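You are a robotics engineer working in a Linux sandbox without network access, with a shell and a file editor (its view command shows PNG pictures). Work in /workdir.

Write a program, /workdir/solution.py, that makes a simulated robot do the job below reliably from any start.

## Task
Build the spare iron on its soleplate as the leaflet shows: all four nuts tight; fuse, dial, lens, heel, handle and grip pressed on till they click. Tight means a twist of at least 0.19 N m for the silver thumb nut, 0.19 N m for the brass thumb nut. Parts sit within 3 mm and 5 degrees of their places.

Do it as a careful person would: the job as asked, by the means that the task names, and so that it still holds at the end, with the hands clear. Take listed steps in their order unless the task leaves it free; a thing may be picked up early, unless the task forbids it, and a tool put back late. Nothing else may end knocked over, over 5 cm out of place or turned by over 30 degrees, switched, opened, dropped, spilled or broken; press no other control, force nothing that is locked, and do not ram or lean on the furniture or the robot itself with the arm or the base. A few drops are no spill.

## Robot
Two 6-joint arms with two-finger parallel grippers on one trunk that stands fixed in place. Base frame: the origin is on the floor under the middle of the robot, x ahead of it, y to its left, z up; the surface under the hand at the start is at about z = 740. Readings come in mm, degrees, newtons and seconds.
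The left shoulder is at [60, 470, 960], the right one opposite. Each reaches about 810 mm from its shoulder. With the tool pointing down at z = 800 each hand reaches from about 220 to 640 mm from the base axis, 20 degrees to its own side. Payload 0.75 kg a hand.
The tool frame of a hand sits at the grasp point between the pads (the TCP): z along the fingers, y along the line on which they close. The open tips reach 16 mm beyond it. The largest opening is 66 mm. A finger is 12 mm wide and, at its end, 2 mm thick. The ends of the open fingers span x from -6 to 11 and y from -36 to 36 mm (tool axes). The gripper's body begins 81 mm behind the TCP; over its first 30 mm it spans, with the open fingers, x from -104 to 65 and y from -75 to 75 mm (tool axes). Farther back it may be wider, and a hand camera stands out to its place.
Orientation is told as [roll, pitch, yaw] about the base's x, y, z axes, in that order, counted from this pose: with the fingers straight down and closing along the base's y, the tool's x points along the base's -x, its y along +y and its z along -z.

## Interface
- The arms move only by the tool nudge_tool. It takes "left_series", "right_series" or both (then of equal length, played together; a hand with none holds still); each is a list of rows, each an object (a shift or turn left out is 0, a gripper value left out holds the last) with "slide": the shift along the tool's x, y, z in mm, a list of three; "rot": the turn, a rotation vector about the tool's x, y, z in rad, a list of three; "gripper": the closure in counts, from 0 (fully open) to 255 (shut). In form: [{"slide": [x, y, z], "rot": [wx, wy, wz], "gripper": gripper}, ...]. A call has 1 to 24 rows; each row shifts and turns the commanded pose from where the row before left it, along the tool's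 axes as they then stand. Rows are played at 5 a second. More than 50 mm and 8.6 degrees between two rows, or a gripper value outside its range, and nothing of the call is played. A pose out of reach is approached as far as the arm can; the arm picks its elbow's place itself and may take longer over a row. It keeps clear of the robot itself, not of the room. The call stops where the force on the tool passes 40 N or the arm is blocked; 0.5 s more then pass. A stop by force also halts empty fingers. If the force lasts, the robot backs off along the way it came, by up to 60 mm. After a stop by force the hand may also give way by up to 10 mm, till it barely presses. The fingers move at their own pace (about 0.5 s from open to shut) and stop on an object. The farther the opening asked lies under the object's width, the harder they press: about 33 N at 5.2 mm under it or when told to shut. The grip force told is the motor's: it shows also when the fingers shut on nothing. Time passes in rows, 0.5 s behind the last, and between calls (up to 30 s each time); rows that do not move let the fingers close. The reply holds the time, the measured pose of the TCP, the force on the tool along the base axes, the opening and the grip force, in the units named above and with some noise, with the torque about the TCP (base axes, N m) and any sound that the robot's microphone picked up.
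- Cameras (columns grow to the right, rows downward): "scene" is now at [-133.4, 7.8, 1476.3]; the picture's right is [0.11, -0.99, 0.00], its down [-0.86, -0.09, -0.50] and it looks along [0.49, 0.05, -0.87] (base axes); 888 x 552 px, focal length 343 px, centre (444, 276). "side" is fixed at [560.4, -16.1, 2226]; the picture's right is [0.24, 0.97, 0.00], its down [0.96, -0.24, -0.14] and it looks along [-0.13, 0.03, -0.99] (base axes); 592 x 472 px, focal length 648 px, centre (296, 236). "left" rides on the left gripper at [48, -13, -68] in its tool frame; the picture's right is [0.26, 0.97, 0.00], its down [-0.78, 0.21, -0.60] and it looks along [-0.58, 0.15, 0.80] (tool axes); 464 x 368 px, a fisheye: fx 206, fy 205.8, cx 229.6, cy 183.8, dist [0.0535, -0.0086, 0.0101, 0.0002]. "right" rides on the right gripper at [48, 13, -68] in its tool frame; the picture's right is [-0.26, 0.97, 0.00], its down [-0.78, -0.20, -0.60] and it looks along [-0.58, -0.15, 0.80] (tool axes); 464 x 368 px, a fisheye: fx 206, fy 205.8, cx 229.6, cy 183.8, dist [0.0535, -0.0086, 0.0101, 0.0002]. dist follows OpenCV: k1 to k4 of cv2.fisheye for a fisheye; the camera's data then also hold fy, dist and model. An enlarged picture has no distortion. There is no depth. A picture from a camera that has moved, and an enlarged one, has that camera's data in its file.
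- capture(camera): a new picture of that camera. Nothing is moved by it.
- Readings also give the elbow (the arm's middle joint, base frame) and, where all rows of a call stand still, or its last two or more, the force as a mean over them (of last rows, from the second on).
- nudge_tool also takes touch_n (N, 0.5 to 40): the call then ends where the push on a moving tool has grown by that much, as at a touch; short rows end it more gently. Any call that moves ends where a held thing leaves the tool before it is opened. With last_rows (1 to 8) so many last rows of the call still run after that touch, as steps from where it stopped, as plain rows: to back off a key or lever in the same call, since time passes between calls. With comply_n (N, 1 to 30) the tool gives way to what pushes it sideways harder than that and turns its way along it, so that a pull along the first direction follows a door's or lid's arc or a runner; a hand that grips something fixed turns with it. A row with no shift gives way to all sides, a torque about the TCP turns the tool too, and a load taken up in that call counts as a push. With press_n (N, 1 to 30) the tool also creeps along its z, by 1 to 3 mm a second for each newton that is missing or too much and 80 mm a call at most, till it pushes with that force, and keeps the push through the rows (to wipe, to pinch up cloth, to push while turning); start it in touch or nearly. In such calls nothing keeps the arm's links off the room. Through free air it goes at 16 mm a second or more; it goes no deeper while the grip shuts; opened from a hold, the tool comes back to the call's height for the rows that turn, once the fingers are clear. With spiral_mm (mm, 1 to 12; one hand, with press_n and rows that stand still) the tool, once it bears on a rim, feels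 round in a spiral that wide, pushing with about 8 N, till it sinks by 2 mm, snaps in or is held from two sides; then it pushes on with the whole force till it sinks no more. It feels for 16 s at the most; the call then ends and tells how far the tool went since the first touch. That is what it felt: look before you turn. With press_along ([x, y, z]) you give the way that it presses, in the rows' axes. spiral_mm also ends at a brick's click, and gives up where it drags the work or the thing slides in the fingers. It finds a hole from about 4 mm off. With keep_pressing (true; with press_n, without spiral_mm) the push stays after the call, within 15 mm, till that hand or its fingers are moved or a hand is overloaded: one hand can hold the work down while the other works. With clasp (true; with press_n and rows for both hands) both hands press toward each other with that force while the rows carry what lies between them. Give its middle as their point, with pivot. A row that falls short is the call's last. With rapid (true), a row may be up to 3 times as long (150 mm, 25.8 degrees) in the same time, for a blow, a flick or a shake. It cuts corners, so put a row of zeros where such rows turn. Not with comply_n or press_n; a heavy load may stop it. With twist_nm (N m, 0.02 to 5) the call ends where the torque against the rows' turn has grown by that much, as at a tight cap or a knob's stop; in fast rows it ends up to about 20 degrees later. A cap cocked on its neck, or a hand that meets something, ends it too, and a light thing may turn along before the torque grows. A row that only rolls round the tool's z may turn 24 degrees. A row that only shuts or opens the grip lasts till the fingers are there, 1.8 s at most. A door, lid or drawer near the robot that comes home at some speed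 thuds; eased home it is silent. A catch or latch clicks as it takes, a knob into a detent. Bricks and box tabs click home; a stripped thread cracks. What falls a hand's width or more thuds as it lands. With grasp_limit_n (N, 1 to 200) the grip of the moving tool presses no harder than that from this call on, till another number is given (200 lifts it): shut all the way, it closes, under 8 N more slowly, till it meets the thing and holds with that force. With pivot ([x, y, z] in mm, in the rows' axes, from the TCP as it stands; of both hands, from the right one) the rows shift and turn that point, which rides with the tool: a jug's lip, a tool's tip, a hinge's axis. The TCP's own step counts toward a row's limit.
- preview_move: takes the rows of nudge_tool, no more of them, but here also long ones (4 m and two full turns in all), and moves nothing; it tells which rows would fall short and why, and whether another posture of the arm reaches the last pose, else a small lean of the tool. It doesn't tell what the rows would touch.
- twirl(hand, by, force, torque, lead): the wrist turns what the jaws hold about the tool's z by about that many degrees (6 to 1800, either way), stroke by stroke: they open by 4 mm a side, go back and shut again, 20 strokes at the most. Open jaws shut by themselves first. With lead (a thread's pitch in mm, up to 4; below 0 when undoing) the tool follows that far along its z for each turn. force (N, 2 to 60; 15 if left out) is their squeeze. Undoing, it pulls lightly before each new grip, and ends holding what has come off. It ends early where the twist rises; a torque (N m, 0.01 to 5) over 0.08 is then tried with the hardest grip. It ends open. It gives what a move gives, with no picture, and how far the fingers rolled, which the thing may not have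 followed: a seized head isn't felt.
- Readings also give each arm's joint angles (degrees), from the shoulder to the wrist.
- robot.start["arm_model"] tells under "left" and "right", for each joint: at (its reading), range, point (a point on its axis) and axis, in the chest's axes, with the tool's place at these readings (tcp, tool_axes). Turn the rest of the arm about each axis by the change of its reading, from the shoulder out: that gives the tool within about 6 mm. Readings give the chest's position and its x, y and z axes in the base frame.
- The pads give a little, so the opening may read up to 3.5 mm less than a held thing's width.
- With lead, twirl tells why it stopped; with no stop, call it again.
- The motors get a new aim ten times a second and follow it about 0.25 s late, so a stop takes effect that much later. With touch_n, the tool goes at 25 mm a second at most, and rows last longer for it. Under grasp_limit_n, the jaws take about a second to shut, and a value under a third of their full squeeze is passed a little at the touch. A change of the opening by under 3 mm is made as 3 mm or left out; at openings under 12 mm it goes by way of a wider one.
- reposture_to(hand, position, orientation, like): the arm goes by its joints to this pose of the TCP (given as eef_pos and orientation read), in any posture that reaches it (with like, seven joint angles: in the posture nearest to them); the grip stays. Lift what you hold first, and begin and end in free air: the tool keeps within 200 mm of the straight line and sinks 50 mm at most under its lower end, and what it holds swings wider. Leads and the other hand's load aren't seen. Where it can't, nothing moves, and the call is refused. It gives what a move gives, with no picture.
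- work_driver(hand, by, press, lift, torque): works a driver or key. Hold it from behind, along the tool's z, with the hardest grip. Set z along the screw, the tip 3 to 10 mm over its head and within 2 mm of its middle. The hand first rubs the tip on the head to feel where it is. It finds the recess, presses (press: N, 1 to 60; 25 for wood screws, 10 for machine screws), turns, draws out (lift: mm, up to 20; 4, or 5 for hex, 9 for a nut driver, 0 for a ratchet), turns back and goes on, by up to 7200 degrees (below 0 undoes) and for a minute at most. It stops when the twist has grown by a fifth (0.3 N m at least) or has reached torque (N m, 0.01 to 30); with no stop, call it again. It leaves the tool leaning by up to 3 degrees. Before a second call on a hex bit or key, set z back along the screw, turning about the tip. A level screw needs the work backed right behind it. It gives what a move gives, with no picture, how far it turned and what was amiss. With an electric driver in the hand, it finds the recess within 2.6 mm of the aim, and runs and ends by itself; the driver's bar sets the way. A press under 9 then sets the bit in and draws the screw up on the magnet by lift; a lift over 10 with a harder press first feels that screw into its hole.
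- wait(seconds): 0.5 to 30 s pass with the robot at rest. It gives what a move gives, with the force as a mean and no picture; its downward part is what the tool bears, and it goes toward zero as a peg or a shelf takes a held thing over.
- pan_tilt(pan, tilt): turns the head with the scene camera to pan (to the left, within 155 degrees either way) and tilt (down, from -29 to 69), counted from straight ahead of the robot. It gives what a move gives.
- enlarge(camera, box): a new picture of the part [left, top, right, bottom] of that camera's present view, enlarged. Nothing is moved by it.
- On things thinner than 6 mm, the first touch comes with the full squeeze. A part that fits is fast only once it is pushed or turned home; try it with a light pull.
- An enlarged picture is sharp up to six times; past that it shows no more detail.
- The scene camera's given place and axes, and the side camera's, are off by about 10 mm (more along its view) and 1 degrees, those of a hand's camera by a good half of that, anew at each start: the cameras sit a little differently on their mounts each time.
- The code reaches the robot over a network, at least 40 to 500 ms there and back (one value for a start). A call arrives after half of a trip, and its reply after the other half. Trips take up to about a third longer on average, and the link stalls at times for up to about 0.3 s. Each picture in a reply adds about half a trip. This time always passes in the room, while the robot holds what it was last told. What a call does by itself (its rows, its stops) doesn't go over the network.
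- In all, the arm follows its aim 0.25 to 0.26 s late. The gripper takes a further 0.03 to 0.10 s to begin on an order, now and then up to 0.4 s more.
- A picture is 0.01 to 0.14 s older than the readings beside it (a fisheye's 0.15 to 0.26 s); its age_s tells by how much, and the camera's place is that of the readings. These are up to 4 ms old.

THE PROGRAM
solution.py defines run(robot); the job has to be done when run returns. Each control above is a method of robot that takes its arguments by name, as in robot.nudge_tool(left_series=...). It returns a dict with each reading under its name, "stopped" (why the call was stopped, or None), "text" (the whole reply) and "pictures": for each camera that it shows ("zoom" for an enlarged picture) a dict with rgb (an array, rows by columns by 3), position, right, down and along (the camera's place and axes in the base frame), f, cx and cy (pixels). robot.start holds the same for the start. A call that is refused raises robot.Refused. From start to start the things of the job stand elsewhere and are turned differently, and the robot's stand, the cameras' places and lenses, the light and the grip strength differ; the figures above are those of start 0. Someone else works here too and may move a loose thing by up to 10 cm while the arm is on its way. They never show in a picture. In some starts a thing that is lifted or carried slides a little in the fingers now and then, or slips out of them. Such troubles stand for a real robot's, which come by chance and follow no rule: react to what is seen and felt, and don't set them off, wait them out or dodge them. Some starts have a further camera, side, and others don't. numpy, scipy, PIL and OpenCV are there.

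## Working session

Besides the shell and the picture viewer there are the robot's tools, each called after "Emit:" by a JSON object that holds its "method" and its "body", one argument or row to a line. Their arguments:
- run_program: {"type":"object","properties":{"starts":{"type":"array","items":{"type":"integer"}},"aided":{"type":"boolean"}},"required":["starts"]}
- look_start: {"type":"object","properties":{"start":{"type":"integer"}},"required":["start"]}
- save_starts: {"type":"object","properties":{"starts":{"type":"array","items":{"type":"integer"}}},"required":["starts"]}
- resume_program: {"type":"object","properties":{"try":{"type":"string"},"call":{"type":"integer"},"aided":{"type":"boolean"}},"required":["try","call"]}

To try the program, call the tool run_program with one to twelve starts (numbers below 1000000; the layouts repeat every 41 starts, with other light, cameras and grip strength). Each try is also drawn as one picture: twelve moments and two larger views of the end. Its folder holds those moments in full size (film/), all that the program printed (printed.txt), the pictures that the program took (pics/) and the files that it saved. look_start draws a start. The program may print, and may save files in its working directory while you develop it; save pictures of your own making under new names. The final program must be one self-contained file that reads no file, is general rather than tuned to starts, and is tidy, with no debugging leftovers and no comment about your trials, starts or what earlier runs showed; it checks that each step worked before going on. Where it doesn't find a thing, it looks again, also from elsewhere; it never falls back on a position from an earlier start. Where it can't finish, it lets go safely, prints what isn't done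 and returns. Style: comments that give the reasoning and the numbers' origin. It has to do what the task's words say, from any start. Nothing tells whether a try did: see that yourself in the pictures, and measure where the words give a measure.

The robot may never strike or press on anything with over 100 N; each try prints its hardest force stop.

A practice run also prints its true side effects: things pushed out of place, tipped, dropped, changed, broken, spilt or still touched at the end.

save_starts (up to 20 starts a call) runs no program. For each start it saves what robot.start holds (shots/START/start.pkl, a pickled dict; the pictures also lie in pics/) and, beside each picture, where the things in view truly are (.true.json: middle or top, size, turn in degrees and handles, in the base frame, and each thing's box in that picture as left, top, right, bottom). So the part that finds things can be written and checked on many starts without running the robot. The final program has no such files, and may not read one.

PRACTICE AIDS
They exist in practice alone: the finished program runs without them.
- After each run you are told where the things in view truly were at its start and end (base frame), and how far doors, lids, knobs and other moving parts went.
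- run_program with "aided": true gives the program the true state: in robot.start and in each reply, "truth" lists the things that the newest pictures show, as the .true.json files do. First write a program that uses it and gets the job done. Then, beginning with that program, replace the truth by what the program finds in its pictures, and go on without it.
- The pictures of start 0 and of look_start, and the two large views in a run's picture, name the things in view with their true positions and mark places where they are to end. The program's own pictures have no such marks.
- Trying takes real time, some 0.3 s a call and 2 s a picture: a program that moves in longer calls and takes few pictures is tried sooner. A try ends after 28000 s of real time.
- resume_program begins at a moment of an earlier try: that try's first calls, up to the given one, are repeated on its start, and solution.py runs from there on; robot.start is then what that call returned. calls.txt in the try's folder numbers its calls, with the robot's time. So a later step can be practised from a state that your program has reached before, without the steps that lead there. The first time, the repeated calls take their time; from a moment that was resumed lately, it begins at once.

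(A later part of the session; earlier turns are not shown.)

```bash
cd /workdir && cat src/60_survey.py
```

```text
# ---------------------------------------------------------------------------------------------------------------------
# Finding the parts
# ---------------------------------------------------------------------------------------------------------------------

def plan_view(views, low, high, scale=1.7):
    """Joins views taken from one place into a picture that looks straight down, at scale pixels to a mm of table."""
    eye = views[0].T[:3, 3]
    xs, ys = np.arange(low[0], high[0], 1 / scale), np.arange(high[1], low[1], -1 / scale)
    total, weights = np.zeros((len(ys), len(xs), 3), np.float32), np.full((len(ys), len(xs)), 1e-6, np.float32)
    for view in views:
        # Pixels are worked out on a coarse grid and interpolated. Views fade out toward their borders, hiding seams.
        X, Y = np.meshgrid(*(np.linspace(a[0] - 0.5 * d + 0.5 * d * len(a) / n, a[-1] + 0.5 * d - 0.5 * d * len(a) / n, n)
                             for a, d, n in ((xs, 1 / scale, len(xs) // 4), (ys, -1 / scale, len(ys) // 4))))
        p = view.project(np.dstack([X, Y, 0 * X])).astype(np.float32)
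        fade = np.clip(np.minimum(p, view.size - 1 - p).min(2) / 40, 0, 1).astype(np.float32) * view.inside(p, 1)
        p, fade = (cv2.resize(a, weights.shape[::-1]) for a in (p, fade))
        total += cv2.remap(view.rgb, p, None, cv2.INTER_CUBIC, borderMode=cv2.BORDER_REPLICATE) * fade[..., None]
        weights += fade
    joined = View({"rgb": np.rint(total / weights[..., None]).astype(np.uint8), "position": eye, "right": (1, 0, 0),
                   "down": (0, -1, 0), "along": (0, 0, -1), "f": scale * eye[2], "cx": (eye[0] - xs[0]) * scale + 0.5,
                   "cy": (ys[0] - eye[1]) * scale + 0.5}, views[0].gains)
    joined.seen = weights > 0.3
    return joined


def spot_evidence(view, kind, T, screens=()):
    """Adds up how much darker than their surroundings a part's holes and dots are. Each that is not counts against."""
    evidence = 0.0
    for middle, normal, radius in kind.spots:
        at = apply(T, middle)
        facing = T[:3, :3] @ normal @ unit(view.T[:3, 3] - at)
        if facing > 0.2 and not screened(view, apply(inv(view.T), [at]), screens)[0]:
            inner, outer = (view.colours(view.project(apply(T, middle + ring(circle(r, n=12), 0)))[None])[0].sum(1)
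                            for r in (0.45 * radius, 1.3 * radius + 1))
            evidence += np.clip(1 - inner.mean() / (np.median(outer) + 10), 0, 0.4) / 0.2 - 1
    return evidence


def tell_apart(views, kind, found, screens):
    """Chooses by the part's spots between a fitted pose and its doubles, whose outlines are alike."""
    if not kind.doubles:
        return found

    def evidence(T):
        return sum(spot_evidence(view, kind, T, screens) for view in views)

    fits = []
    for T in sorted((found.T @ double for double in kind.doubles), key=evidence, reverse=True)[:4]:
        fits.append(fit(views, kind.shape, T, doubt(1.5, 3), screens, (4, 3)))
        fits[-1].merit += evidence(fits[-1].T)
    return max(fits, key=lambda candidate: candidate.merit)


class Part:
    def __init__(self, kind, T, room):
        self.kind, self.name, self.shape = kind, kind.name, kind.shape
        self.lay(T, room)

    def lay(self, T, room, stray=2.5):
        """Notes where the part lies. On flat ground its height and tilt are known far better than on an edge."""
        self.T, points = T, self.points(T)
        flat = room.top(points, 5).max() - room.bottom(points, 5).min() < 1
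        self.doubt = doubt((stray, stray, 0.7), (2, 2, 6)) if flat else doubt((stray, stray, 2.5), (7, 7, 6))

    def points(self, T=None):
        return apply(self.T if T is None else T, self.shape.points)

    def middle(self):
        return apply(self.T, self.shape.middle)


class Search:
    """Looks for parts in a plan view: their outlines are tried where their paint stands out from the ground."""
    SHRINK = 2
    SURE, LIKELY = 0.55, 0.36  # shares of a part's edges; chance fits reach about 0.3

    def __init__(self, view, scene, screens=()):
        self.view, self.scene, self.screens = view, scene, [*scene.screens(), *screens]
        self.per_mm = view.f[0] / view.T[2, 3] / self.SHRINK
        self.colours = np.ascontiguousarray(view.smooth[::self.SHRINK, ::self.SHRINK])
        top, jig, wood, self.taken = np.zeros((4, *self.colours.shape[:2]), np.float32)
        self.cover(top, box(*TABLE, -1, 0), np.eye(4), 1, 0)
        top = cv2.erode(top * view.seen[::self.SHRINK, ::self.SHRINK], np.ones((7, 7)))
        self.cover(jig, JIG + SOLE, np.eye(4), 1)
        for shape, T in zip(BOARDS + RACKS, scene.boards * 2):
            self.cover(wood, shape, T, 1, 0)
        for shape, T in [(LEAFLET, scene.leaflet), *((part.shape, part.T) for part in scene.parts), *screens]:
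            self.cover(self.taken, shape, T, 1)
        # The edges of the furniture and of known parts must not speak for another part.
        free = cv2.resize(1 - 0.8 * cv2.erode(self.taken, np.ones((5, 5))), view.size.tolist())
        view.novel, view.maps = cv2.erode(view.seen.astype(np.float32), np.ones((9, 9))) * free, {}
        for shape, T in (*zip(BOARDS + RACKS + PEGS, scene.boards * 3), (JIG + SOLE, np.eye(4)), (LEAFLET, scene.leaflet),
                         (box(*TABLE, -25, 0), np.eye(4))):
            for p in Edges(view, shape, T, count=3000).p:
                cv2.circle(view.novel, np.rint(p).astype(int), 3, 0.3, -1)
        # On a board, whatever is not wood stands out. On the bare table it takes a tint, a lighter grey, or sharp
        # edges that run in several directions, unlike those of a shadow.
        grey, tint = self.colours.mean(2), np.linalg.norm(chroma(self.colours), axis=2)
        bare = top * (1 - jig) * (1 - wood) * (1 - self.taken) * (tint < 0.06) + 1e-4
        size = (int(45 * self.per_mm),) * 2
        lighter = grey * cv2.blur(bare, size) / cv2.blur((grey + 1) * bare, size) - 1
        detail = np.log(grey + 20) - np.log(cv2.GaussianBlur(grey, (0, 0), 1.5) + 20)
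        gx, gy = (cv2.Sobel(detail, cv2.CV_32F, dx, 1 - dx, scale=0.125) for dx in (1, 0))
        power = gx * gx + gy * gy + 1e-12
        grain = cv2.medianBlur((np.sqrt(power) * 5000).clip(0, 255).astype(np.uint8), 51) / 5000
        strength = (np.sqrt(power) / (0.003 + 2.5 * grain) - 1).clip(0, 1) * (view.novel[::self.SHRINK, ::self.SHRINK] == 1) * (1 - self.taken)
        whole, c, s = (cv2.GaussianBlur(strength * a, (0, 0), 5 * self.per_mm) for a in (1, (gx * gx - gy * gy) / power, 2 * gx * gy / power))
        self.odd = np.maximum.reduce([tint / 0.05 - 1, lighter / 0.08 - 1, np.minimum(4 * (whole - np.hypot(c, s)), 0.7)]).clip(0, 1)
        self.odd = np.where(wood > 0, 1 - self.like(WOOD, 0.5), self.odd) * top * (1 - 0.75 * jig) * (1 - self.taken)

    def like(self, paint, strict):
        return likeness(self.colours, (np.array(paint) * (1, 1, strict, 1, 1)).astype(np.float32))

    def cover(self, image, shape, T, value, grow=2):
        """Fills a shape's silhouette, and so many pixels round it, in one of the shrunk images."""
        corners = np.rint(self.view.project(apply(T, shape.triangles)) / self.SHRINK).clip(-3e4, 3e4).astype(np.int32)
        for triangle in corners:
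            cv2.fillConvexPoly(image, triangle, value)
        cv2.polylines(image, list(corners), True, value, 2 * grow + 1)

    def leads(self, kind, count):
        """Pixels at which a part of this kind may lie, the likeliest first."""
        paint = kind.shape.paints[0]
        like = self.like(paint, 0.4 if paint[2] < 0.2 else 0.7) * self.odd
        radius = kind.shape.radius * self.per_mm
        score = cv2.GaussianBlur(like, (0, 0), 0.4 * radius) - 0.5 * cv2.blur(like, (int(4 * radius),) * 2)
        for _ in range(count):
            y, x = np.unravel_index(score.argmax(), score.shape)
            if score[y, x] < 0.03:
                return
            yield np.array([x, y], float) * self.SHRINK
            cv2.circle(score, (int(x), int(y)), int(min(radius + 9 * self.per_mm, 40 * self.per_mm)), -1, -1)

    def seated(self, shape, T):
        """Slides a pose along the line of sight to the lowest place at which the part does not sink into the ground."""
        points, ground = apply(T, shape.cloud(shape.radius // 12 + 2)), self.scene.ground
        ray = apply(T, shape.middle) - self.view.T[:3, 3]
        rise = -points[:, 2].min()
        for _ in range(8):
            moved = points + ray * rise / ray[2]
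            sunk = (ground.bottom(moved, 2) - moved[:, 2]).max()
            if sunk < 0.3:
                break
            rise += min(sunk, 8)
        return shift(ray * rise / ray[2]) @ T

    def poses_at(self, kind, pixel, tilt):
        """Poses worth trying at a pixel: each way to lie at each heading, and each tilted to eight sides if asked."""
        shape, at = kind.shape, self.view.on_level(pixel, 15)
        leans = [turn(rad(angle) * np.array([math.cos(a), math.sin(a), 0])) for a in np.arange(8) * math.pi / 4
                 for angle in ((14,) if shape.radius > 25 else (20, 40))] if tilt else [np.eye(4)]
        for rest in kind.rests[:1] if tilt else kind.rests:
            spun = (kind.round or len(kind.doubles) > 4) and abs(rest[2, 2]) > 0.99
            stride = (10 if shape.radius > 40 else 15) * (2 if tilt else 1)
            for heading, lean in itertools.product([0] if spun else range(0, 360, stride), leans):
                yield self.seated(shape, shift(at) @ lean @ rot_z(rad(heading)) @ pose(rest[:3, :3]) @ shift(-shape.middle))
        post = self.scene.boards[1] @ shift(HEEL_POST)
        if kind.name == "heel" and np.linalg.norm(self.view.project(post[:3, 3]) - pixel) < 60 * self.per_mm * self.SHRINK:
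            yield from (post @ rot_z(rad(heading)) for heading in range(0, 360, 10))

    def try_at(self, kind, pixel, tilt=False):
        """The best fit of a kind of part near a pixel."""
        view, shape, tried = self.view, kind.shape, []
        reach = (0.6 * shape.radius + 6) * self.per_mm * self.SHRINK
        for T in self.poses_at(kind, pixel, tilt):
            edges = Edges(view, shape, T, count=140)
            if len(edges) > 15:
                for score, slid in edges.best_shifts(reach, *((3.0, 2) if shape.radius > 40 else (1.5, 1)), keep=2):
                    middle = apply(T, shape.middle)
                    tried.append((score, shift(view.on_level(view.project(middle) + slid, middle[2]) - middle) @ T))
        best = Fit(np.eye(4))
        for _, T in sorted(tried, key=lambda pair: -pair[0])[:8]:
            found = fit([view], shape, T, doubt((4, 4, 1), 8), self.screens, (9, 5, 3) if shape.radius > 40 else (4, 3))
            best = max(best, found, key=lambda candidate: candidate.merit)
        if best.support > self.LIKELY and shape.radius > 40:  # it may have locked onto the wrong edge of a thin wall
            found = locate([view], shape, self.seated(shape, best.T), doubt((2, 2, 1), 2), self.screens, 3, 0.8)
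            best = max(best, found, key=lambda candidate: candidate.support)
        return tell_apart([view], kind, best, self.screens) if best.support > self.LIKELY else best

    def is_taken(self, kind, T):
        x, y = np.rint(self.view.project(apply(T, kind.shape.cloud(4.0))) / self.SHRINK).astype(int).T
        return self.taken[y.clip(0, len(self.taken) - 1), x.clip(0, self.taken.shape[1] - 1)].mean() > 0.7

    def accept(self, kind, found):
        """Adds a part to the scene, unless its place is taken by another."""
        if self.is_taken(kind, found.T):
            return False
        part = Part(kind, self.seated(kind.shape, found.T), self.scene.ground)
        part.found = found
        self.scene.parts.append(part)
        self.screens.append((part.shape, part.T))
        self.cover(self.odd, part.shape, part.T, 0)
        self.cover(self.taken, part.shape, part.T, 1)
        return True

    def find(self, kinds):
        """Looks for a part of each of the kinds, and returns the kinds of those that it did not find.

        Plain cases are settled first, in the order given. The rest are then tried tilted too, and the best fits win.
        """
        left, doubtful = list(kinds), []
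        for kind in dict.fromkeys(kinds):
            for pixel in self.leads(kind, 6 + left.count(kind)):
                found = self.try_at(kind, pixel)
                if found.support > self.SURE and self.accept(kind, found):
                    left.remove(kind)
                    if kind not in left:
                        break
                else:
                    doubtful.append((kind, found, pixel))
        fits = []
        for kind in dict.fromkeys(left):
            tried = sorted((entry[1:] for entry in doubtful if entry[0] is kind and not self.is_taken(kind, entry[1].T)),
                           key=lambda entry: -entry[0].merit)
            fits += [(kind, found) for found, _ in tried]
            fits += [(kind, self.try_at(kind, pixel, tilt=True))
                     for _, pixel in tried[:left.count(kind) + 1]]
        for kind, found in sorted(fits, key=lambda pair: -pair[1].support):
            if kind in left and found.support > self.LIKELY and self.accept(kind, found):
                left.remove(kind)
        return left


class Scene:
    """What stands where on the table."""

    def __init__(self, head):
        self.head, self.parts = head, []
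        head.find_bench()
        view = self.overview()
        # The boards are loose, and may have been pushed askew. The camera's pose is fitted to all, then each to it.
        self.boards = [np.eye(4), np.eye(4)]
        for _ in range(2):
            self.bench = sum((shape.moved(T) for shape, T in zip(BOARDS, self.boards)), JIG + SOLE)
            found = fit([view], self.bench, np.eye(4), doubt(4, 0.4), count=1500)
            view.T, head.wide.T = inv(found.T) @ view.T, inv(found.T) @ head.wide.T
            self.boards = [locate([view], shape, T, doubt((4, 4, 0.01), (0.001, 0.001, 1.5)), tries=4, enough=0.6).T
                           for shape, T in zip(BOARDS, self.boards)]
        self.bench = sum((shape.moved(T) for shape, T in zip(BOARDS, self.boards)), JIG + SOLE)
        self.leaflet = max((locate([head.wide, view], LEAFLET, shift(0, 182, 0) @ rot_z(rad(heading)),
                                   doubt((30, 12, 0.1), (0.1, 0.1, 2)), tries=1, enough=0.6) for heading in range(-9, 10, 3)),
                           key=lambda candidate: candidate.support).T
        self.ground = Room([(JIG + SOLE, np.eye(4)), *zip(BOARDS + RACKS, self.boards * 2)])
        self.fixed = Room([(TRAYS, np.eye(4)), (LEAFLET, self.leaflet), *zip(PEGS, self.boards)], self.ground)
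        self.view = view

    def overview(self, low=(-610, -240), high=(610, 390)):
        """A plan view of a part of the table, from enlarged tiles of the head camera's picture."""
        wide, width = self.head.wide, 160  # 5.5 times enlarged
        grid = np.dstack(np.meshgrid(*np.linspace(low, high, 40).T, [0])).reshape(-1, 3)
        p = np.clip(wide.project(grid), 0, wide.size)
        tile = wide.size * width / wide.size[0]
        tiles = []
        for y in spread_over(p[:, 1], tile[1]):
            row = p[abs(p[:, 1] - y) < tile[1] / 2 + 3]
            tiles += [self.head.enlarge(np.array([x, y]), width) for x in spread_over(row[:, 0], tile[0])]
        return plan_view(tiles, low, high)

    def room(self, without=None):
        return Room([(part.shape, part.T) for part in self.parts if part is not without], self.fixed)

    def screens(self, without=None):
        return [(part.shape, part.T) for part in self.parts if part is not without] + list(zip(RACKS, self.boards))


def spread_over(values, width, overlap=6):
    """The middles of as few overlapping stretches of that width as cover the values."""
    low, high = values.min(), values.max()
    count = math.ceil((high - low - overlap) / (width - overlap))
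    return np.linspace(low + width / 2, high - width / 2, count) if count > 1 else [(low + high) / 2]
```

```bash
cd /workdir && cat src/70_task.py; for f in common note ckpt e11 e12 d4 stub dv; do echo "#### $f"; cat dev/$f.py; done; cat build.py
```

```text
# ---------------------------------------------------------------------------------------------------------------------
# The job
# ---------------------------------------------------------------------------------------------------------------------

class Step:
    """A step of the leaflet. The part's origin goes to (x, 0, z), and meets its guide (the studs, unless a part is
    named) on the way down at the height entry. Then it rests, or is screwed down, or clicks."""

    def __init__(self, name, x, z, entry, finish="rest", guide=None):
        self.name, self.home, self.entry, self.finish, self.guide = name, shift(x, 0, z), entry - z, finish, guide
        self.part = None


def leaflet():
    return [Step("element", 0, SOLE_TOP, STUD_TOP),
            Step("insulator", 0, 29.8, STUD_TOP),
            Step("pressure plate", 0, 33.8, STUD_TOP),
            *(Step("silver nut", x, 41.8, STUD_TOP, "screw") for x in STUDS),
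            Step("terminal block", -82, SOLE_TOP, 35.2),
            Step("thermostat", -10, 41.8, 47.4, guide="pressure plate"),
            *(Step("spacer", x, 52.8, STUD_TOP) for x in STUDS),
            Step("fuse", -82, 39.8, 45.5, "click", "terminal block"),
            Step("skirt", 0, 19.8, SOLE_TOP),
            Step("hood", 0, 44.8, 59.2),
            *(Step("brass nut", x, 73.8, STUD_TOP, "screw") for x in STUDS),
            Step("heel", -85.1, 73.8, 82.8, "click", "hood"),
            Step("lens", 62.3, 73.8, 80.3, "click", "hood"),
            Step("dial", -10, 74.8, 82.8, "click", "thermostat"),
            Step("handle", 0, 73.8, 84.8, "click"),
            Step("grip", 0, 124.0, 129.2, "click", "handle")]


# Where to feel for a hole that was missed: on two rings, within the 1.3 mm that the narrowest chamfer catches.
SEARCH = [r * np.array([math.cos(a), math.sin(a)]) for r, n in ((1.4, 5), (2.8, 9)) for a in np.arange(n) * 2 * math.pi / n]


class Job:
    def __init__(self, robot):
        self.robot, self.steps = robot, leaflet()
        self.arms = [Arm(robot, side) for side in ("left", "right")]
        self.scene = self.active = self.held = None
        self.in_hand = None  # the held part's pose in the tool's axes

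    # Getting ready ------------------------------------------------------------------------------------------------

    def prepare(self):
        for arm in self.arms:
            arm.start_up()
        self.scene = Scene(Head(self.robot))
        for arm in self.arms:
            arm.base, arm.bench = self.scene.head.base, self.scene.bench
            self.calibrate(arm)

    def use(self, arm):
        """One arm works at a time; the other waits out of the way."""
        if self.active not in (None, arm):
            self.go(self.active.parked)
        self.active = arm

    def go(self, goal, opening=None):
        """Takes the working arm, with what it holds, to a pose or to joint angles."""
        arm = self.active
        load = None if self.held is None else apply(self.in_hand, self.held.shape.cloud(5.0))
        travel(arm, goal if goal.ndim == 1 else arm.joints(goal), self.scene.room(self.held), load, opening)

    def view_from(self, point, distance, direction, clear=15):
        """Brings the camera to look at a point from a distance, as nearly along a direction as it can."""
        arm = self.active
        poses, q = stances(arm, np.asarray(point, float), distance)
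        merit = unit(point - (poses @ arm.mount)[:, :3, 3]) @ unit(direction) - 0.02 * abs(q - arm.q).max(1)
        merit -= 0.1 * (joint_room(q) < rad(8))
        room = self.scene.room()
        for k in np.argsort(-merit):
            if room.hand_gap(poses[k], OPEN, 8) > clear:
                self.go(q[k], OPEN)
                return True
        return False

    def outward(self, point, swing=0, dip=45):
        """The direction to a point from the working arm's shoulder, swung aside and dipping by so many degrees."""
        way = point - apply(self.active.base, self.active.shoulder[:3, 3])
        return (rot_z(math.atan2(way[1], way[0]) + rad(swing)) @ rot_y(rad(dip)))[:3, 0]

    def calibrate(self, arm):
        """Finds the camera's mount, then looks at the jig from several sides to learn where the hand truly is."""
        self.use(arm)
        if not arm.find_mount():
            raise Trouble(f"the {arm.side} camera does not show its fingers")
        point, good = np.array([-25.0 * arm.way, 0, 40]), 0
        for distance, swing, dip in ((280, 0, 45), (200, 50, 40), (200, -50, 40), (170, 20, 70), (200, 0, 35), (170, -30, 65)):
            if good < 4 and self.view_from(point, distance, self.outward(point, swing, dip), 15 if good else 45):
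                good += arm.sight_bench([arm.look()], self.scene.screens())
        if good < 2:
            raise Trouble(f"the {arm.side} camera does not find the jig")

    # Looking ------------------------------------------------------------------------------------------------------

    def views_of(self, points, margin=10):
        """An enlarged and a wide view from where the hand stands, with the arm's calibration brought up to date."""
        arm = self.active
        arm.relax()
        views = [arm.zoom(points, margin), arm.look()]
        if self.held is not None:
            self.held.T = arm.tool() @ self.in_hand
        arm.sight_bench(views, self.scene.screens(), tries=2)
        return views

    def examine(self, part):
        """Fits a loose part to what the hand's camera shows. False if it is not where it was thought to be."""
        views = self.views_of(part.points(), 20)
        found = locate(views, part.shape, part.T, part.doubt, [self.active.blinds(), *self.scene.screens(part)], 4, 0.5)
        note("examine", part, found, views)
        if found.support < 0.33:
            return False
        part.T = found.T
        return True

    def check_hold(self, views, slid=2.0):
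        """Finds how the held part sits between the fingers. It can slide and swing only along their faces."""
        arm, part = self.active, self.held
        tool = arm.tool(views[0].q)
        part.T = tool @ self.in_hand
        arm_to_middle = lever(apply(part.T, part.shape.middle) - apply(tool, TIP))
        covariance = arm_to_middle @ doubt((slid, 0.6, slid), (2.5, 3 * slid, 2.5), tool) @ arm_to_middle.T
        found = locate(views, part.shape, part.T, covariance, [arm.blinds()], 4, 0.45)
        note("hold", part, found, views)
        if found.support > 0.28:
            part.T, self.in_hand = found.T, inv(tool) @ found.T
        return found.support > 0.28

    def find_home(self, step, views):
        """Where the step's part belongs, by what the views show of the thing that guides it."""
        guides = [other for other in self.steps if other.name == step.guide]
        shape, T, nominal = (guides[0].part.shape, guides[0].part.T, guides[0].home) if guides else (SOLE, np.eye(4), np.eye(4))
        screens = [self.active.blinds(), *self.scene.screens(guides[0].part if guides else None)]
        found = fit(views, shape, T, doubt((0.8, 0.8, 0.4), (0.15, 0.15, 0.7 if guides else 0.3)), screens + [(SOLE, np.eye(4))] * len(guides), (6, 4, 3))
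        note("guide", step, found, views, shape)
        return (found.T if found.support > 0.3 else T) @ inv(nominal) @ step.home

    # Taking and leaving -------------------------------------------------------------------------------------------

    def pick(self, part, route):
        """Takes a part by the route's grasp. False if a closer look calls for a new plan."""
        self.use(self.arms[route.arm])
        arm, grasp, planned = self.active, route.grasp, part.T
        self.go(shift(0, 0, HOVER) @ part.T @ route.twin @ grasp.T, OPEN)
        if not self.examine(part):
            raise Missing(f"the {part.name} is not where it was")
        if np.linalg.norm(part.points() - apply(planned, part.shape.points), axis=1).max() > 8:
            return False
        T, room = part.T @ route.twin @ grasp.T, self.scene.room(part)
        T = shift(0, 0, min(needed_rise(room, T, grasp.width), grasp.slack)) @ T
        openings = np.minimum(grasp.width + np.array([22, 14, PLAY]), OPEN)
        opening = next((width for width in openings if room.hand_gap(T, width) > 0), openings[-1])
        above = max(apply(part.T, part.shape.points)[:, 2].max() - apply(T, TIP)[2], 0).clip(max=25) + 8
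        arm.line(shift(0, 0, above) @ T, 80, opening=opening)
        arm.settle(shift(0, 0, above - 3) @ T, within=1.2)
        short = arm.lower(T, stride=4)
        note("grasp", part, short, arm.offset(T))
        if short > grasp.slack + 2:
            arm.rise(HOVER)
            raise Missing(f"something is in the way of the fingers at the {part.name}")
        arm.grip(0)
        note("width", part, arm.width, grasp.width)
        if not -5 < arm.width - grasp.width < 3:
            arm.grip(opening)
            arm.rise(HOVER)
            raise Missing(f"the fingers did not shut on the {part.name}")
        self.held, self.in_hand = part, inv(arm.tool()) @ part.T
        self.in_hand = shift(0, -apply(self.in_hand @ route.twin @ grasp.T, TIP)[1], 0) @ self.in_hand
        self.grasp = grasp
        if arm.rise(30) or not self.holding():
            raise Missing(f"the {part.name} slipped out of the fingers")
        return True

    def holding(self):
        return self.active.width > self.grasp.width - 5

    def tool_for(self, T, above, drop):
        """The best tool pose that puts the held part at T, or at one of its twins."""
        arm = self.active
        poses = T @ self.held.kind.twins @ inv(self.in_hand)
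        rises = needed_rise(self.scene.room(self.held), poses, self.grasp.width)
        costs = strain(arm, poses, above) + 0.3 * rises + 0.15 * abs(arm.joints(poses) - arm.q).max(1)
        best = np.where(rises <= drop + 2, costs, np.inf).argmin()
        if rises[best] > drop + 2 or not np.isfinite(costs[best]):
            raise Trouble(f"the {self.held.name} has shifted in the fingers")
        return self.held.kind.twins[best], rises[best]

    def release(self):
        """Opens the fingers no wider than there is room for, and lifts the hand clear."""
        arm, room = self.active, self.scene.room(self.held)
        self.held.T = arm.tool() @ self.in_hand
        openings = np.minimum(self.grasp.width + np.array([18, 12, PLAY]), OPEN)
        arm.grip(next((width for width in openings if room.hand_gap(arm.tool(), width) > -1), openings[-1]))
        self.held = None
        arm.rise(HOVER)

    def set_down(self, T):
        arm, part = self.active, self.held
        twin, _ = self.tool_for(T, HOVER, 3)
        self.go(shift(0, 0, 20) @ T @ twin @ inv(self.in_hand))
        self.check_hold(self.views_of(apply(arm.tool() @ self.in_hand, part.shape.points)))
        twin, rise = self.tool_for(T, 20, 3)
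        goal = T @ twin @ inv(self.in_hand)
        arm.line(shift(0, 0, 10) @ goal, 60)
        arm.lower(goal, end=max(rise - 1, -0.5))
        self.release()
        part.T, part.doubt = T @ twin, doubt((2, 2, 0.4), (1, 1, 5))

    # Putting on ---------------------------------------------------------------------------------------------------

    def put_on(self, step):
        """Brings the held part over its place, and lowers it onto its guides. Returns how far it is above home."""
        arm, part = self.active, self.held
        drop = 0 if step.finish == "click" else 4
        twin, _ = self.tool_for(step.home, step.entry + 12, drop)
        clear = -self.scene.room(part).gap(step.home, part.shape.cloud(5.0), 4)
        self.go(shift(0, 0, max(clear, step.entry) + 14) @ step.home @ twin @ inv(self.in_hand))
        for attempt in range(3):
            if clear > step.entry + 15:
                self.check_hold(self.views_of(apply(arm.tool() @ self.in_hand, part.shape.points)))
                arm.line(shift(0, 0, step.entry + 10) @ step.home @ twin @ inv(self.in_hand), 60)
                clear = 0
            held_at = apply(arm.tool() @ self.in_hand, part.shape.points)
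            views = self.views_of(np.vstack([held_at, held_at - 14 * UP]))
            if not self.holding():
                raise Missing(f"the {part.name} slipped out of the fingers")
            self.check_hold(views)
            home = self.find_home(step, views)
            twin, rise = self.tool_for(home, step.entry + 5, drop)
            goal, point = home @ twin @ inv(self.in_hand), apply(self.in_hand, (0, 0, 0))
            arm.line(shift(0, 0, step.entry + 7) @ goal, 60)
            arm.settle(shift(0, 0, step.entry + 4) @ goal, point)
            entered = max(step.entry - 4, rise + 1)
            height = arm.lower(goal, point, entered - 0.8, 2.5, 7, SEARCH)
            note("entry", part, height, step.entry, arm.offset(goal, point))
            if height < entered + 1:
                height = arm.lower(goal, point, rise - 0.5, 6 if step.entry > 20 else 3, 7, SEARCH[:5] * (step.finish == "rest"))
                note("seat", part, height, rise, arm.offset(goal, point))
                return goal, point, height
            arm.line(shift(0, 0, step.entry + 12) @ goal, 60)
        raise Trouble(f"the {part.name} does not go on")

    # Screwing -----------------------------------------------------------------------------------------------------

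    def strokes(self, nut, hold, room):
        """The tool's poses round a nut in clockwise steps of 5 degrees, and how many steps it can go on from each."""
        poses = nut @ np.array([rot_z(-rad(angle)) for angle in range(0, 360, 5)]) @ hold
        q = self.active.joints(poses)
        good = joint_room(q) > rad(4)
        good[good] = room.hand_gap(poses[good], 24.7 + PLAY) > -1.5
        good &= np.roll(good, -1) & (abs(np.roll(q, -1, 0) - q).max(1) < rad(13))
        return poses, np.array([np.argmin(np.append(np.roll(good, -k)[:36], False)) for k in range(72)])

    def swing(self, poses, **options):
        arm = self.active
        return arm.follow(arm.timed(arm.joints(np.array(poses)), 150), **options)
#### common
import os,pickle,time
np.set_printoptions(suppress=True,precision=2,linewidth=200)
START=int(os.getcwd().split('start')[-1]) if 'start' in os.getcwd() else -1
LOG=[]
def keep(tag,v,**k):
    ok,buf=cv2.imencode('.png',v.rgb)
    LOG.append(dict(tag=tag,png=buf,T=v.T.copy(),f=v.f,centre=v.centre,dist=v.dist,gains=v.gains,q=getattr(v,'q',None),**k))
def save():
    pickle.dump(LOG,open('log.pkl','wb'))
class Spy:
    def __init__(s,robot):
        s.r=robot; s.start=robot.start; s.Refused=robot.Refused; s.f=open('spy.txt','w'); s.n=0; s.truth={}; s.note(robot.start)
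    def note(s,r):
        t=r.get('truth')
        if t:
            for x in (t if isinstance(t,list) else t.get('things',[])): s.truth[(x['name'],tuple(x['centre']))]=x
    def __getattr__(s,name):
        def call(**k):
            r=getattr(s.r,name)(**k); s.n+=1; s.note(r)
            s.f.write('#%d %s %s\n'%(s.n,name,{a:(len(b) if a.endswith('series') else b) for a,b in k.items()}))
            if name not in('capture','enlarge'): s.f.write('   '+' | '.join(l for l in r['text'].splitlines() if not l.startswith(('chest','head pan')) and not any(w in l for w in('_elbow','_orientation','_eef_pos')))[:900]+'\n')
            s.f.flush(); return r
        return call
#### note
NOTE={'n':0,'job':None,'f':open('notes.txt','w') if 'start' in os.getcwd() else None}
def overlay(view,items,screens):
    k=200/np.percentile(view.rgb.max(2),97); img=np.clip(view.rgb*max(k,1),0,255).astype(np.uint8)
    for sh,T in items:
        E=Edges(view,sh,T,screens,500)
        for q in np.round(E.p).astype(int): img[q[1],q[0]]=(255,0,255)
    return img
def note(tag,who,*a):
    job=NOTE['job']; arm=job.active
    head='#%d t%.0f %s %s %s'%(job.robot.n,arm.reply['clock'] if arm else 0,arm.side[0] if arm else '-',tag,getattr(who,'name',who))
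    if a and isinstance(a[0],Fit):
        f,views=a[0],a[1]; shape=a[2] if len(a)>2 else who.shape; NOTE['n']+=1
        txt='[%d] sup %.2f n%d step %s %s'%(NOTE['n'],f.support,f.count,f.step[:3].round(1),np.degrees(f.step[3:]).round(1))
        img=overlay(views[0],[(shape,f.T)],[arm.blinds()] if arm else [])
        cv2.putText(img,'%d %s'%(NOTE['n'],tag),(4,14),0,.5,(255,0,0),1)
        os.makedirs('fits',exist_ok=True); cv2.imwrite('fits/%03d.jpg'%NOTE['n'],img[...,::-1],[1,92])
    else: txt=' '.join(('%.1f'%x if isinstance(x,(float,np.floating)) else str(np.round(x,1)) if isinstance(x,np.ndarray) else str(x)) for x in a)
    NOTE['f'].write(head+' '+txt+'\n'); NOTE['f'].flush()
#### ckpt
import io
def _named():
    d={'SOLE':SOLE,'JIG':JIG,'BENCH':BENCH}
    for n,k in KINDS.items():
        d['K'+n]=k; d['S'+n]=k.shape
        for i,g in enumerate(k.grasps): d['G%s%d'%(n,i)]=g
    return d
def ckpt(job,tag):
    names={id(v):k for k,v in _named().items()}; names[id(job.robot)]='robot'
    class P(pickle.Pickler):
        def persistent_id(s,o):
            if id(o) in names: return names[id(o)]
            if isinstance(o,type) and o.__name__ in globals() and globals()[o.__name__] is o and o.__module__==Job.__module__: return 'C'+o.__name__
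            if isinstance(o,Room): return ('room',o.heights.astype(np.float16).tobytes())
            if isinstance(o,np.ndarray) and o.ndim==3 and o.size>300000: return ('img',)
            return None
    import zlib
    for a in job.arms: a.reply={k:v for k,v in a.reply.items() if k not in('pictures','truth')}
    b=io.BytesIO(); P(b,2).dump((job,job.robot.n,NOTE['n'])); open('ck_%d.pkl'%job.robot.n,'wb').write(zlib.compress(b.getvalue(),1))
    note('CKPT',tag)
def restore(robot,path):
    import zlib
    names=_named(); names['robot']=robot
    class U(pickle.Unpickler):
        def persistent_load(s,k):
            if isinstance(k,tuple):
                if k[0]=='img': return None
                r=Room([]); r.heights=np.frombuffer(k[1],np.float16).astype(np.float32).reshape(Room.SIZE); return r
            return names[k] if k in names else globals()[k[1:]]
    job,robot.n,NOTE['n']=U(io.BytesIO(zlib.decompress(open(path,'rb').read()))).load(); NOTE['job']=job
    return job
#### e11
def run(robot):
    robot=Spy(robot); job=restore(robot,'/workdir/runs/015_start0/ck_178.pkl'); step=job.steps[3]
    part=min((p for p in job.scene.parts if p.name==step.name),key=lambda p:abs(p.T[0,3]))
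    for k in range(6):
        try:
            route=plan(part.kind,part.T,step.home,job.arms,job.scene.room(part),step.entry+12,4)
            note('route',part,route.cost,route.arm,part.kind.grasps.index(route.grasp),None if route.target is None else route.target[:3,3])
            T0=part.T
            if not job.pick(part,route): continue
            arm=job.active; was=job.in_hand
            job.check_hold([arm.zoom(apply(arm.tool()@job.in_hand,part.shape.points))])
            if np.linalg.norm(job.in_hand[:3,3]-was[:3,3])>3.5:
                note('slid',part); job.set_down(T0); continue
            if route.target is not None: job.set_down(route.target); continue
            goal,point,h=job.put_on(step); break
        except Missing as e:
            note('missing',part,str(e)); job.held=None; part.T=T0; part.doubt=doubt((8,8,.5),(1,1,3))
    arm=job.active; ckpt(job,'nut on')
    tz=lambda: float(arm.torque@arm.tool()[:3,2])
    for k in range(5):
        nut=shift(*step.home[:2,3],(arm.tool()@job.in_hand)[2,3]); hold=inv(nut)@arm.tool()
        poses,n=job.strokes(nut,hold,job.scene.room(part)); note('arc',part,n[0],n.max(),nut[2,3],np.degrees(np.arccos(-hold[2,2])))
        if n[0]>0: job.swing(poses[:n[0]+1],push=4)
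        note('turned',part,(arm.tool()@job.in_hand)[:3,3],arm.torque*100,tz()*100,arm.width)
        arm.grip(35); job.held=None; part.T=nut; part.doubt=doubt((.7,.7,2),1.5); job.examine(part); note('nut z',part,part.T[:3,3])
        best=n.argmax(); back=(n[0]-best)%72
        job.swing([poses[(n[0]-j)%72] for j in range(back+1)]); arm.settle(poses[best]); arm.grip(0); job.held=part; job.in_hand=inv(arm.tool())@part.T
    ckpt(job,'strokes')
#### e12
def arcs(job,nut,room):
    out=[]
    for arm in job.arms:
        for g in KINDS['silver nut'].grasps:
            if g.T[0,2]<-1e-6: continue
            poses = nut @ np.array([rot_z(-rad(angle)) for angle in range(0, 360, 5)]) @ g.T
            q = arm.joints(poses)
            good = joint_room(q) > rad(3)
            if not good.any(): continue
            good[good] = room.hand_gap(poses[good], 24.7 + PLAY) > -0.5
            good &= np.roll(good, -1) & (abs(np.roll(q, -1, 0) - q).max(1) < rad(13))
            n=np.array([np.argmin(np.append(np.roll(good, -k), False)) for k in range(72)])
            out.append((n.max(),n.argmax(),arm,g))
    return out
def run(robot):
    robot=Spy(robot); job=restore(robot,'/workdir/runs/017_start0/ck_255.pkl'); step=job.steps[3]; part=job.held; arm=job.active
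    tz=lambda: float(arm.torque@arm.tool()[:3,2])
    job.release(); room=job.scene.room(part)
    A=arcs(job,step.home,room)
    for n,k,a,g in A: note('arc',part,a.side,n*5,np.degrees(np.arccos(-g.T[2,2])),g.T[2,0])
    n,k,a,g=max((x for x in A if x[2] is arm),key=lambda x:min(x[0],36)-8*np.arccos(-x[3].T[2,2])); n=min(n,36)
    z=47.9
    def path(z,lead): return arm.joints(np.array([shift(-50,0,z-lead*j/72)@rot_z(-rad(5*(k+j)))@g.T for j in range(n+1)]))
    first=arm.tool(path(z,0)[0]); job.go(shift(0,0,45)@first,36); arm.line(shift(0,0,12)@first); arm.lower(first)
    def look():
        part.T=shift(-50,0,z); part.doubt=doubt((.7,.7,2),1.5); job.examine(part); note('nut z',part,part.T[:3,3],z); return part.T[2,3]
    for i in range(16):
        pace=14 if i%2 else 20
        s=arm.follow(arm.timed(path(z,1.25),150,pace),0,grasp_limit_n=8,rapid=True)
        z=max(z-1.25*n/72,41.8); note('turned',part,s,pace,apply(arm.tool()@inv(g.T),(0,0,0)),tz()*100,arm.width,arm.heard('heard'))
        s=arm.follow(arm.timed(path(z,0)[::-1],150,pace),35,rapid=True); note('back',part,s,apply(arm.tool()@inv(g.T),(0,0,0)),tz()*100)
        if i%2 or z<42.7:
            z=max(look(),41.8)
            if z<42.5: break
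    job.screwing=(n,k,g,z); ckpt(job,'nearly')
    for force,tw in ((8,.3),(8,.3),(8,.1),(12,.15),(12,.2),(16,.25),(16,.3),(22,.35),(22,.45),(200,.55),(200,.7),(200,1),(200,2)):
        P=path(41.8,0)
        s=arm.follow(arm.timed(P[:19],150,4),0,grasp_limit_n=force,twist_nm=tw)
        j=abs(P-arm.q).max(1).argmin()
        note('tight',part,force,tw*100,s,j*5,tz()*100,arm.width,arm.reply[arm.side+'_finger_force'],arm.heard('heard'))
        arm.follow(arm.timed(P[:max(j,1)+1][::-1],150,14),35,rapid=True); z=41.8; look()
#### d4
exec(open('/workdir/dev/dv.py').read())
from truth import things
NAMES={'brown heating element':'element','white insulating plate':'insulator','black pressure plate':'pressure plate','white spacer':'spacer','blue thermostat':'thermostat','white terminal block':'terminal block','teal skirt':'skirt','cream hood':'hood','silver thumb nut':'silver nut','red fuse':'fuse','brass thumb nut':'brass nut','heat dial':'dial','orange lamp lens':'lens'}
class FakeHead:
    def __init__(s,L):
        s.wide=L[0]['v']; s.tiles=[e['v'] for e in L if e['tag'].startswith('tile')]
    def find_bench(s): pass
def offline(run):
    L=loadlog(run); h=FakeHead(L)
    class S(Scene):
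        def overview(s,low=(-610,-240),high=(610,390)): return plan_view(h.tiles,low,high)
    return S(h)
ORDER=[('skirt',1),('grip',1),('heel',1),('element',1),('pressure plate',1),('insulator',1),('handle',1),('hood',1),('thermostat',1),('fuse',1),('lens',1),('brass nut',2),('dial',1),('terminal block',1),('silver nut',2),('spacer',2)]
if __name__=='__main__':
  for s in sys.argv[1:]:
    t=time.time(); sc=offline('011_start%s'%s)
    print('start',s,'scene %.1fs'%(time.time()-t),[np.r_[apply(T,b.middle)[:2]-b.middle[:2],np.degrees(vector_of(T)[2])].round(1) for T,b in zip(sc.boards,BOARDS)],sc.leaflet[:2,3].round(),np.degrees(vector_of(sc.leaflet)[2]).round(1))
    t=time.time(); S=Search(sc.view,sc); odd=S.odd.copy(); left=S.find([KINDS[n] for n,c in ORDER for _ in range(c)])
    print('   %.1fs'%(time.time()-t),'MISSING' if left else '',[k.name for k in left],' '.join('%s %.2f'%(p.name[:5],p.found.support) for p in sc.parts))
    Image.fromarray((odd*255).astype(np.uint8)).save('/workdir/pics/odd_%s.png'%s)
    img=draw(sc.view,[(p.shape,p.T) for p in sc.parts]+[(LEAFLET,sc.leaflet)]+list(zip(RACKS,sc.boards)),count=700); img=draw(sc.view,[(sc.bench,np.eye(4))],sc.screens(),img=img,color=(255,0,0),count=3000)
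    Image.fromarray(img).save('/workdir/pics/sv_%s.png'%s)
    pickle.dump(([(p.name,p.T) for p in sc.parts],sc.boards,sc.leaflet),open('/workdir/dev/sv_%s.pkl'%s,'wb'))
#### stub
class Missing(Trouble): pass
class Part:
    def __init__(self, kind, T):
        self.kind, self.name, self.shape, self.T, self.doubt = kind, kind.name, kind.shape, T, doubt((2.5,2.5,.6),(1.5,1.5,4))
    def points(self): return apply(self.T, self.shape.points)
START0={'element':(-360.7,-78,16,0),'insulator':(-360.9,9.6,16,0),'grip':(-345.3,-155,16,0),'heel':(419.2,89.4,56.2,0),'hood':(267.7,-56,8,0),'skirt':(268.2,79.8,8,0)}
class Scene:
    def __init__(self, head):
        self.head=head; head.find_bench(); self.bench=BENCH
        self.ground=Room([(s,np.eye(4)) for s in (JIG,SOLE,*BOARDS,*RACKS,box(-215,225,168,330,0,270),box(-700,700,313,480,0,150))])
        self.parts=[Part(KINDS[n],T) for n,T in pickle.load(open('/workdir/dev/start0_parts.pkl','rb'))]
    def room(self,without=None): return Room([(p.shape,p.T) for p in self.parts if p is not without],self.ground)
    def screens(self,without=None): return [(p.shape,p.T) for p in self.parts if p is not without]+[(r,np.eye(4)) for r in RACKS]
#### dv
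# dev helpers: loads src/*.py up to a given prefix
import glob,os,pickle,json,sys,time
def _load(upto='99'):
    for f in sorted(glob.glob('/workdir/src/*.py')):
        if os.path.basename(f)[:2]<=upto: exec(compile(open(f).read(),f,'exec'),globals())
_load(os.environ.get('UPTO','99'))
from PIL import Image
np.set_printoptions(suppress=True,precision=2,linewidth=200)
sys.path.insert(0,'/workdir')
from mont import mont
def loadpic(path):
    d=json.load(open(path[:-4]+'.json')); d['rgb']=np.array(Image.open(path).convert('RGB')); return d
def draw(view,items,screens=(),scale=1,img=None,count=1500,color=(255,0,255)):
    if img is None: img=cv2.resize(view.rgb,None,fx=scale,fy=scale,interpolation=cv2.INTER_CUBIC)
    for k,(sh,T) in enumerate(items):
        E=Edges(view,sh,T,list(screens)+[it for j,it in enumerate(items) if j!=k],count)
        if not len(E): continue
        p=(E.p+0.5)*scale-0.5
        for q in np.round(p).astype(int):
            if 0<=q[0]<img.shape[1] and 0<=q[1]<img.shape[0]: img[q[1],q[0]]=color
    return img
def rectify(views,x0,x1,y0,y1,z,res=4,T=np.eye(4),grid=10):
    # top view in frame T: columns +x, rows -y
    xs=x0+(np.arange(int((x1-x0)*res))+.5)/res; ys=y1-(np.arange(int((y1-y0)*res))+.5)/res
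    X,Y=np.meshgrid(xs,ys); P=apply(T,np.dstack([X,Y,np.full_like(X,z)]))
    out=np.zeros((*X.shape,3),np.uint8)
    for v in views:
        p=v.project(P).astype(np.float32); ok=v.inside(p,0)
        out[ok]=cv2.remap(v.rgb,p,None,cv2.INTER_CUBIC)[ok]
    if grid:
        for x in np.arange(np.ceil(x0/grid)*grid,x1,grid):
            c=int((x-x0)*res); out[::4,c]=(255,0,0); cv2.putText(out,'%d'%x,(c+1,10),0,0.33,(0,0,255),1)
        for y in np.arange(np.ceil(y0/grid)*grid+1e-6,y1,grid):
            c=int((y1-y)*res); out[c,::4]=(255,0,0); cv2.putText(out,'%d'%round(y),(1,c-1),0,0.33,(0,0,255),1)
    return out
def tpose(t): return shift(t['centre'])@rot_z(rad(t['yaw']))
def run005():
    P='/workdir/runs/005_start0/pics/%03d_zoom.png'
    C=pickle.load(open('/workdir/dev/cam005.pkl','rb'))
    g1,g2=[white_balance(loadpic('/workdir/runs/005_start0/pics/000_%s.png'%c)['rgb']) for c in ('side','scene')]
    side=[View(loadpic(P%i),g1) for i in range(82,102,2)]; scene=[View(loadpic(P%i),g2) for i in range(83,102,2)]
    for v in side: v.T=C['side']
    for v in scene: v.T=C['scene']
    return side,scene
J0=shift(480,39,740)@rot_z(rad(-90))
def triang(v1,p1,v2,p2):
    A=np.zeros((3,3)); b=np.zeros(3)
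    for v,p in ((v1,p1),(v2,p2)):
        d=v.rays(np.array(p,float)); M=np.eye(3)-np.outer(d,d); A+=M; b+=M@v.T[:3,3]
    return np.linalg.solve(A,b)
def camtool(side):
    s=1 if side=='left' else -1
    u,_,vt=np.linalg.svd(np.array([[.256*s,.9667,0],[-.7758,.2054*s,-.5966],[-.5767,.1528*s,.8025]]).T); return pose(u@vt,(47.5,-12.6*s,-68.5))
def loadlog(run):
    L=pickle.load(open('/workdir/runs/%s/log.pkl'%run,'rb')); out=[]
    for e in L:
        if 'png' in e:
            rgb=cv2.imdecode(e['png'],cv2.IMREAD_UNCHANGED); T=e['T']
            pic=dict(rgb=rgb,right=T[:3,0],down=T[:3,1],along=T[:3,2],position=T[:3,3],f=e['f'][0],fy=e['f'][1],cx=e['centre'][0]+.5,cy=e['centre'][1]+.5)
            if e['dist'] is not None: pic.update(dist=e['dist'],model='fisheye')
            v=View(pic,e['gains']); v.q=e['q']; e['v']=v
        out.append(e)
    return out
def bright(rgb):
    k=200/np.percentile(rgb.max(2),97); return np.clip(rgb*max(k,1),0,255).astype(np.uint8)
import sys,glob,os
# build.py [upto] [tail files]: concatenates src/* (+ dev tails) into solution.py
upto=sys.argv[1] if len(sys.argv)>1 else '99'
s=''.join(open(f).read() for f in sorted(glob.glob('/workdir/src/*.py')) if os.path.basename(f)[:2]<=upto)
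for f in sys.argv[2:]: s+='\n\n'+open(f).read()
compile(s,'solution.py','exec'); open('/workdir/solution.py','w').write(s); print(len(s.splitlines()),'lines')
```

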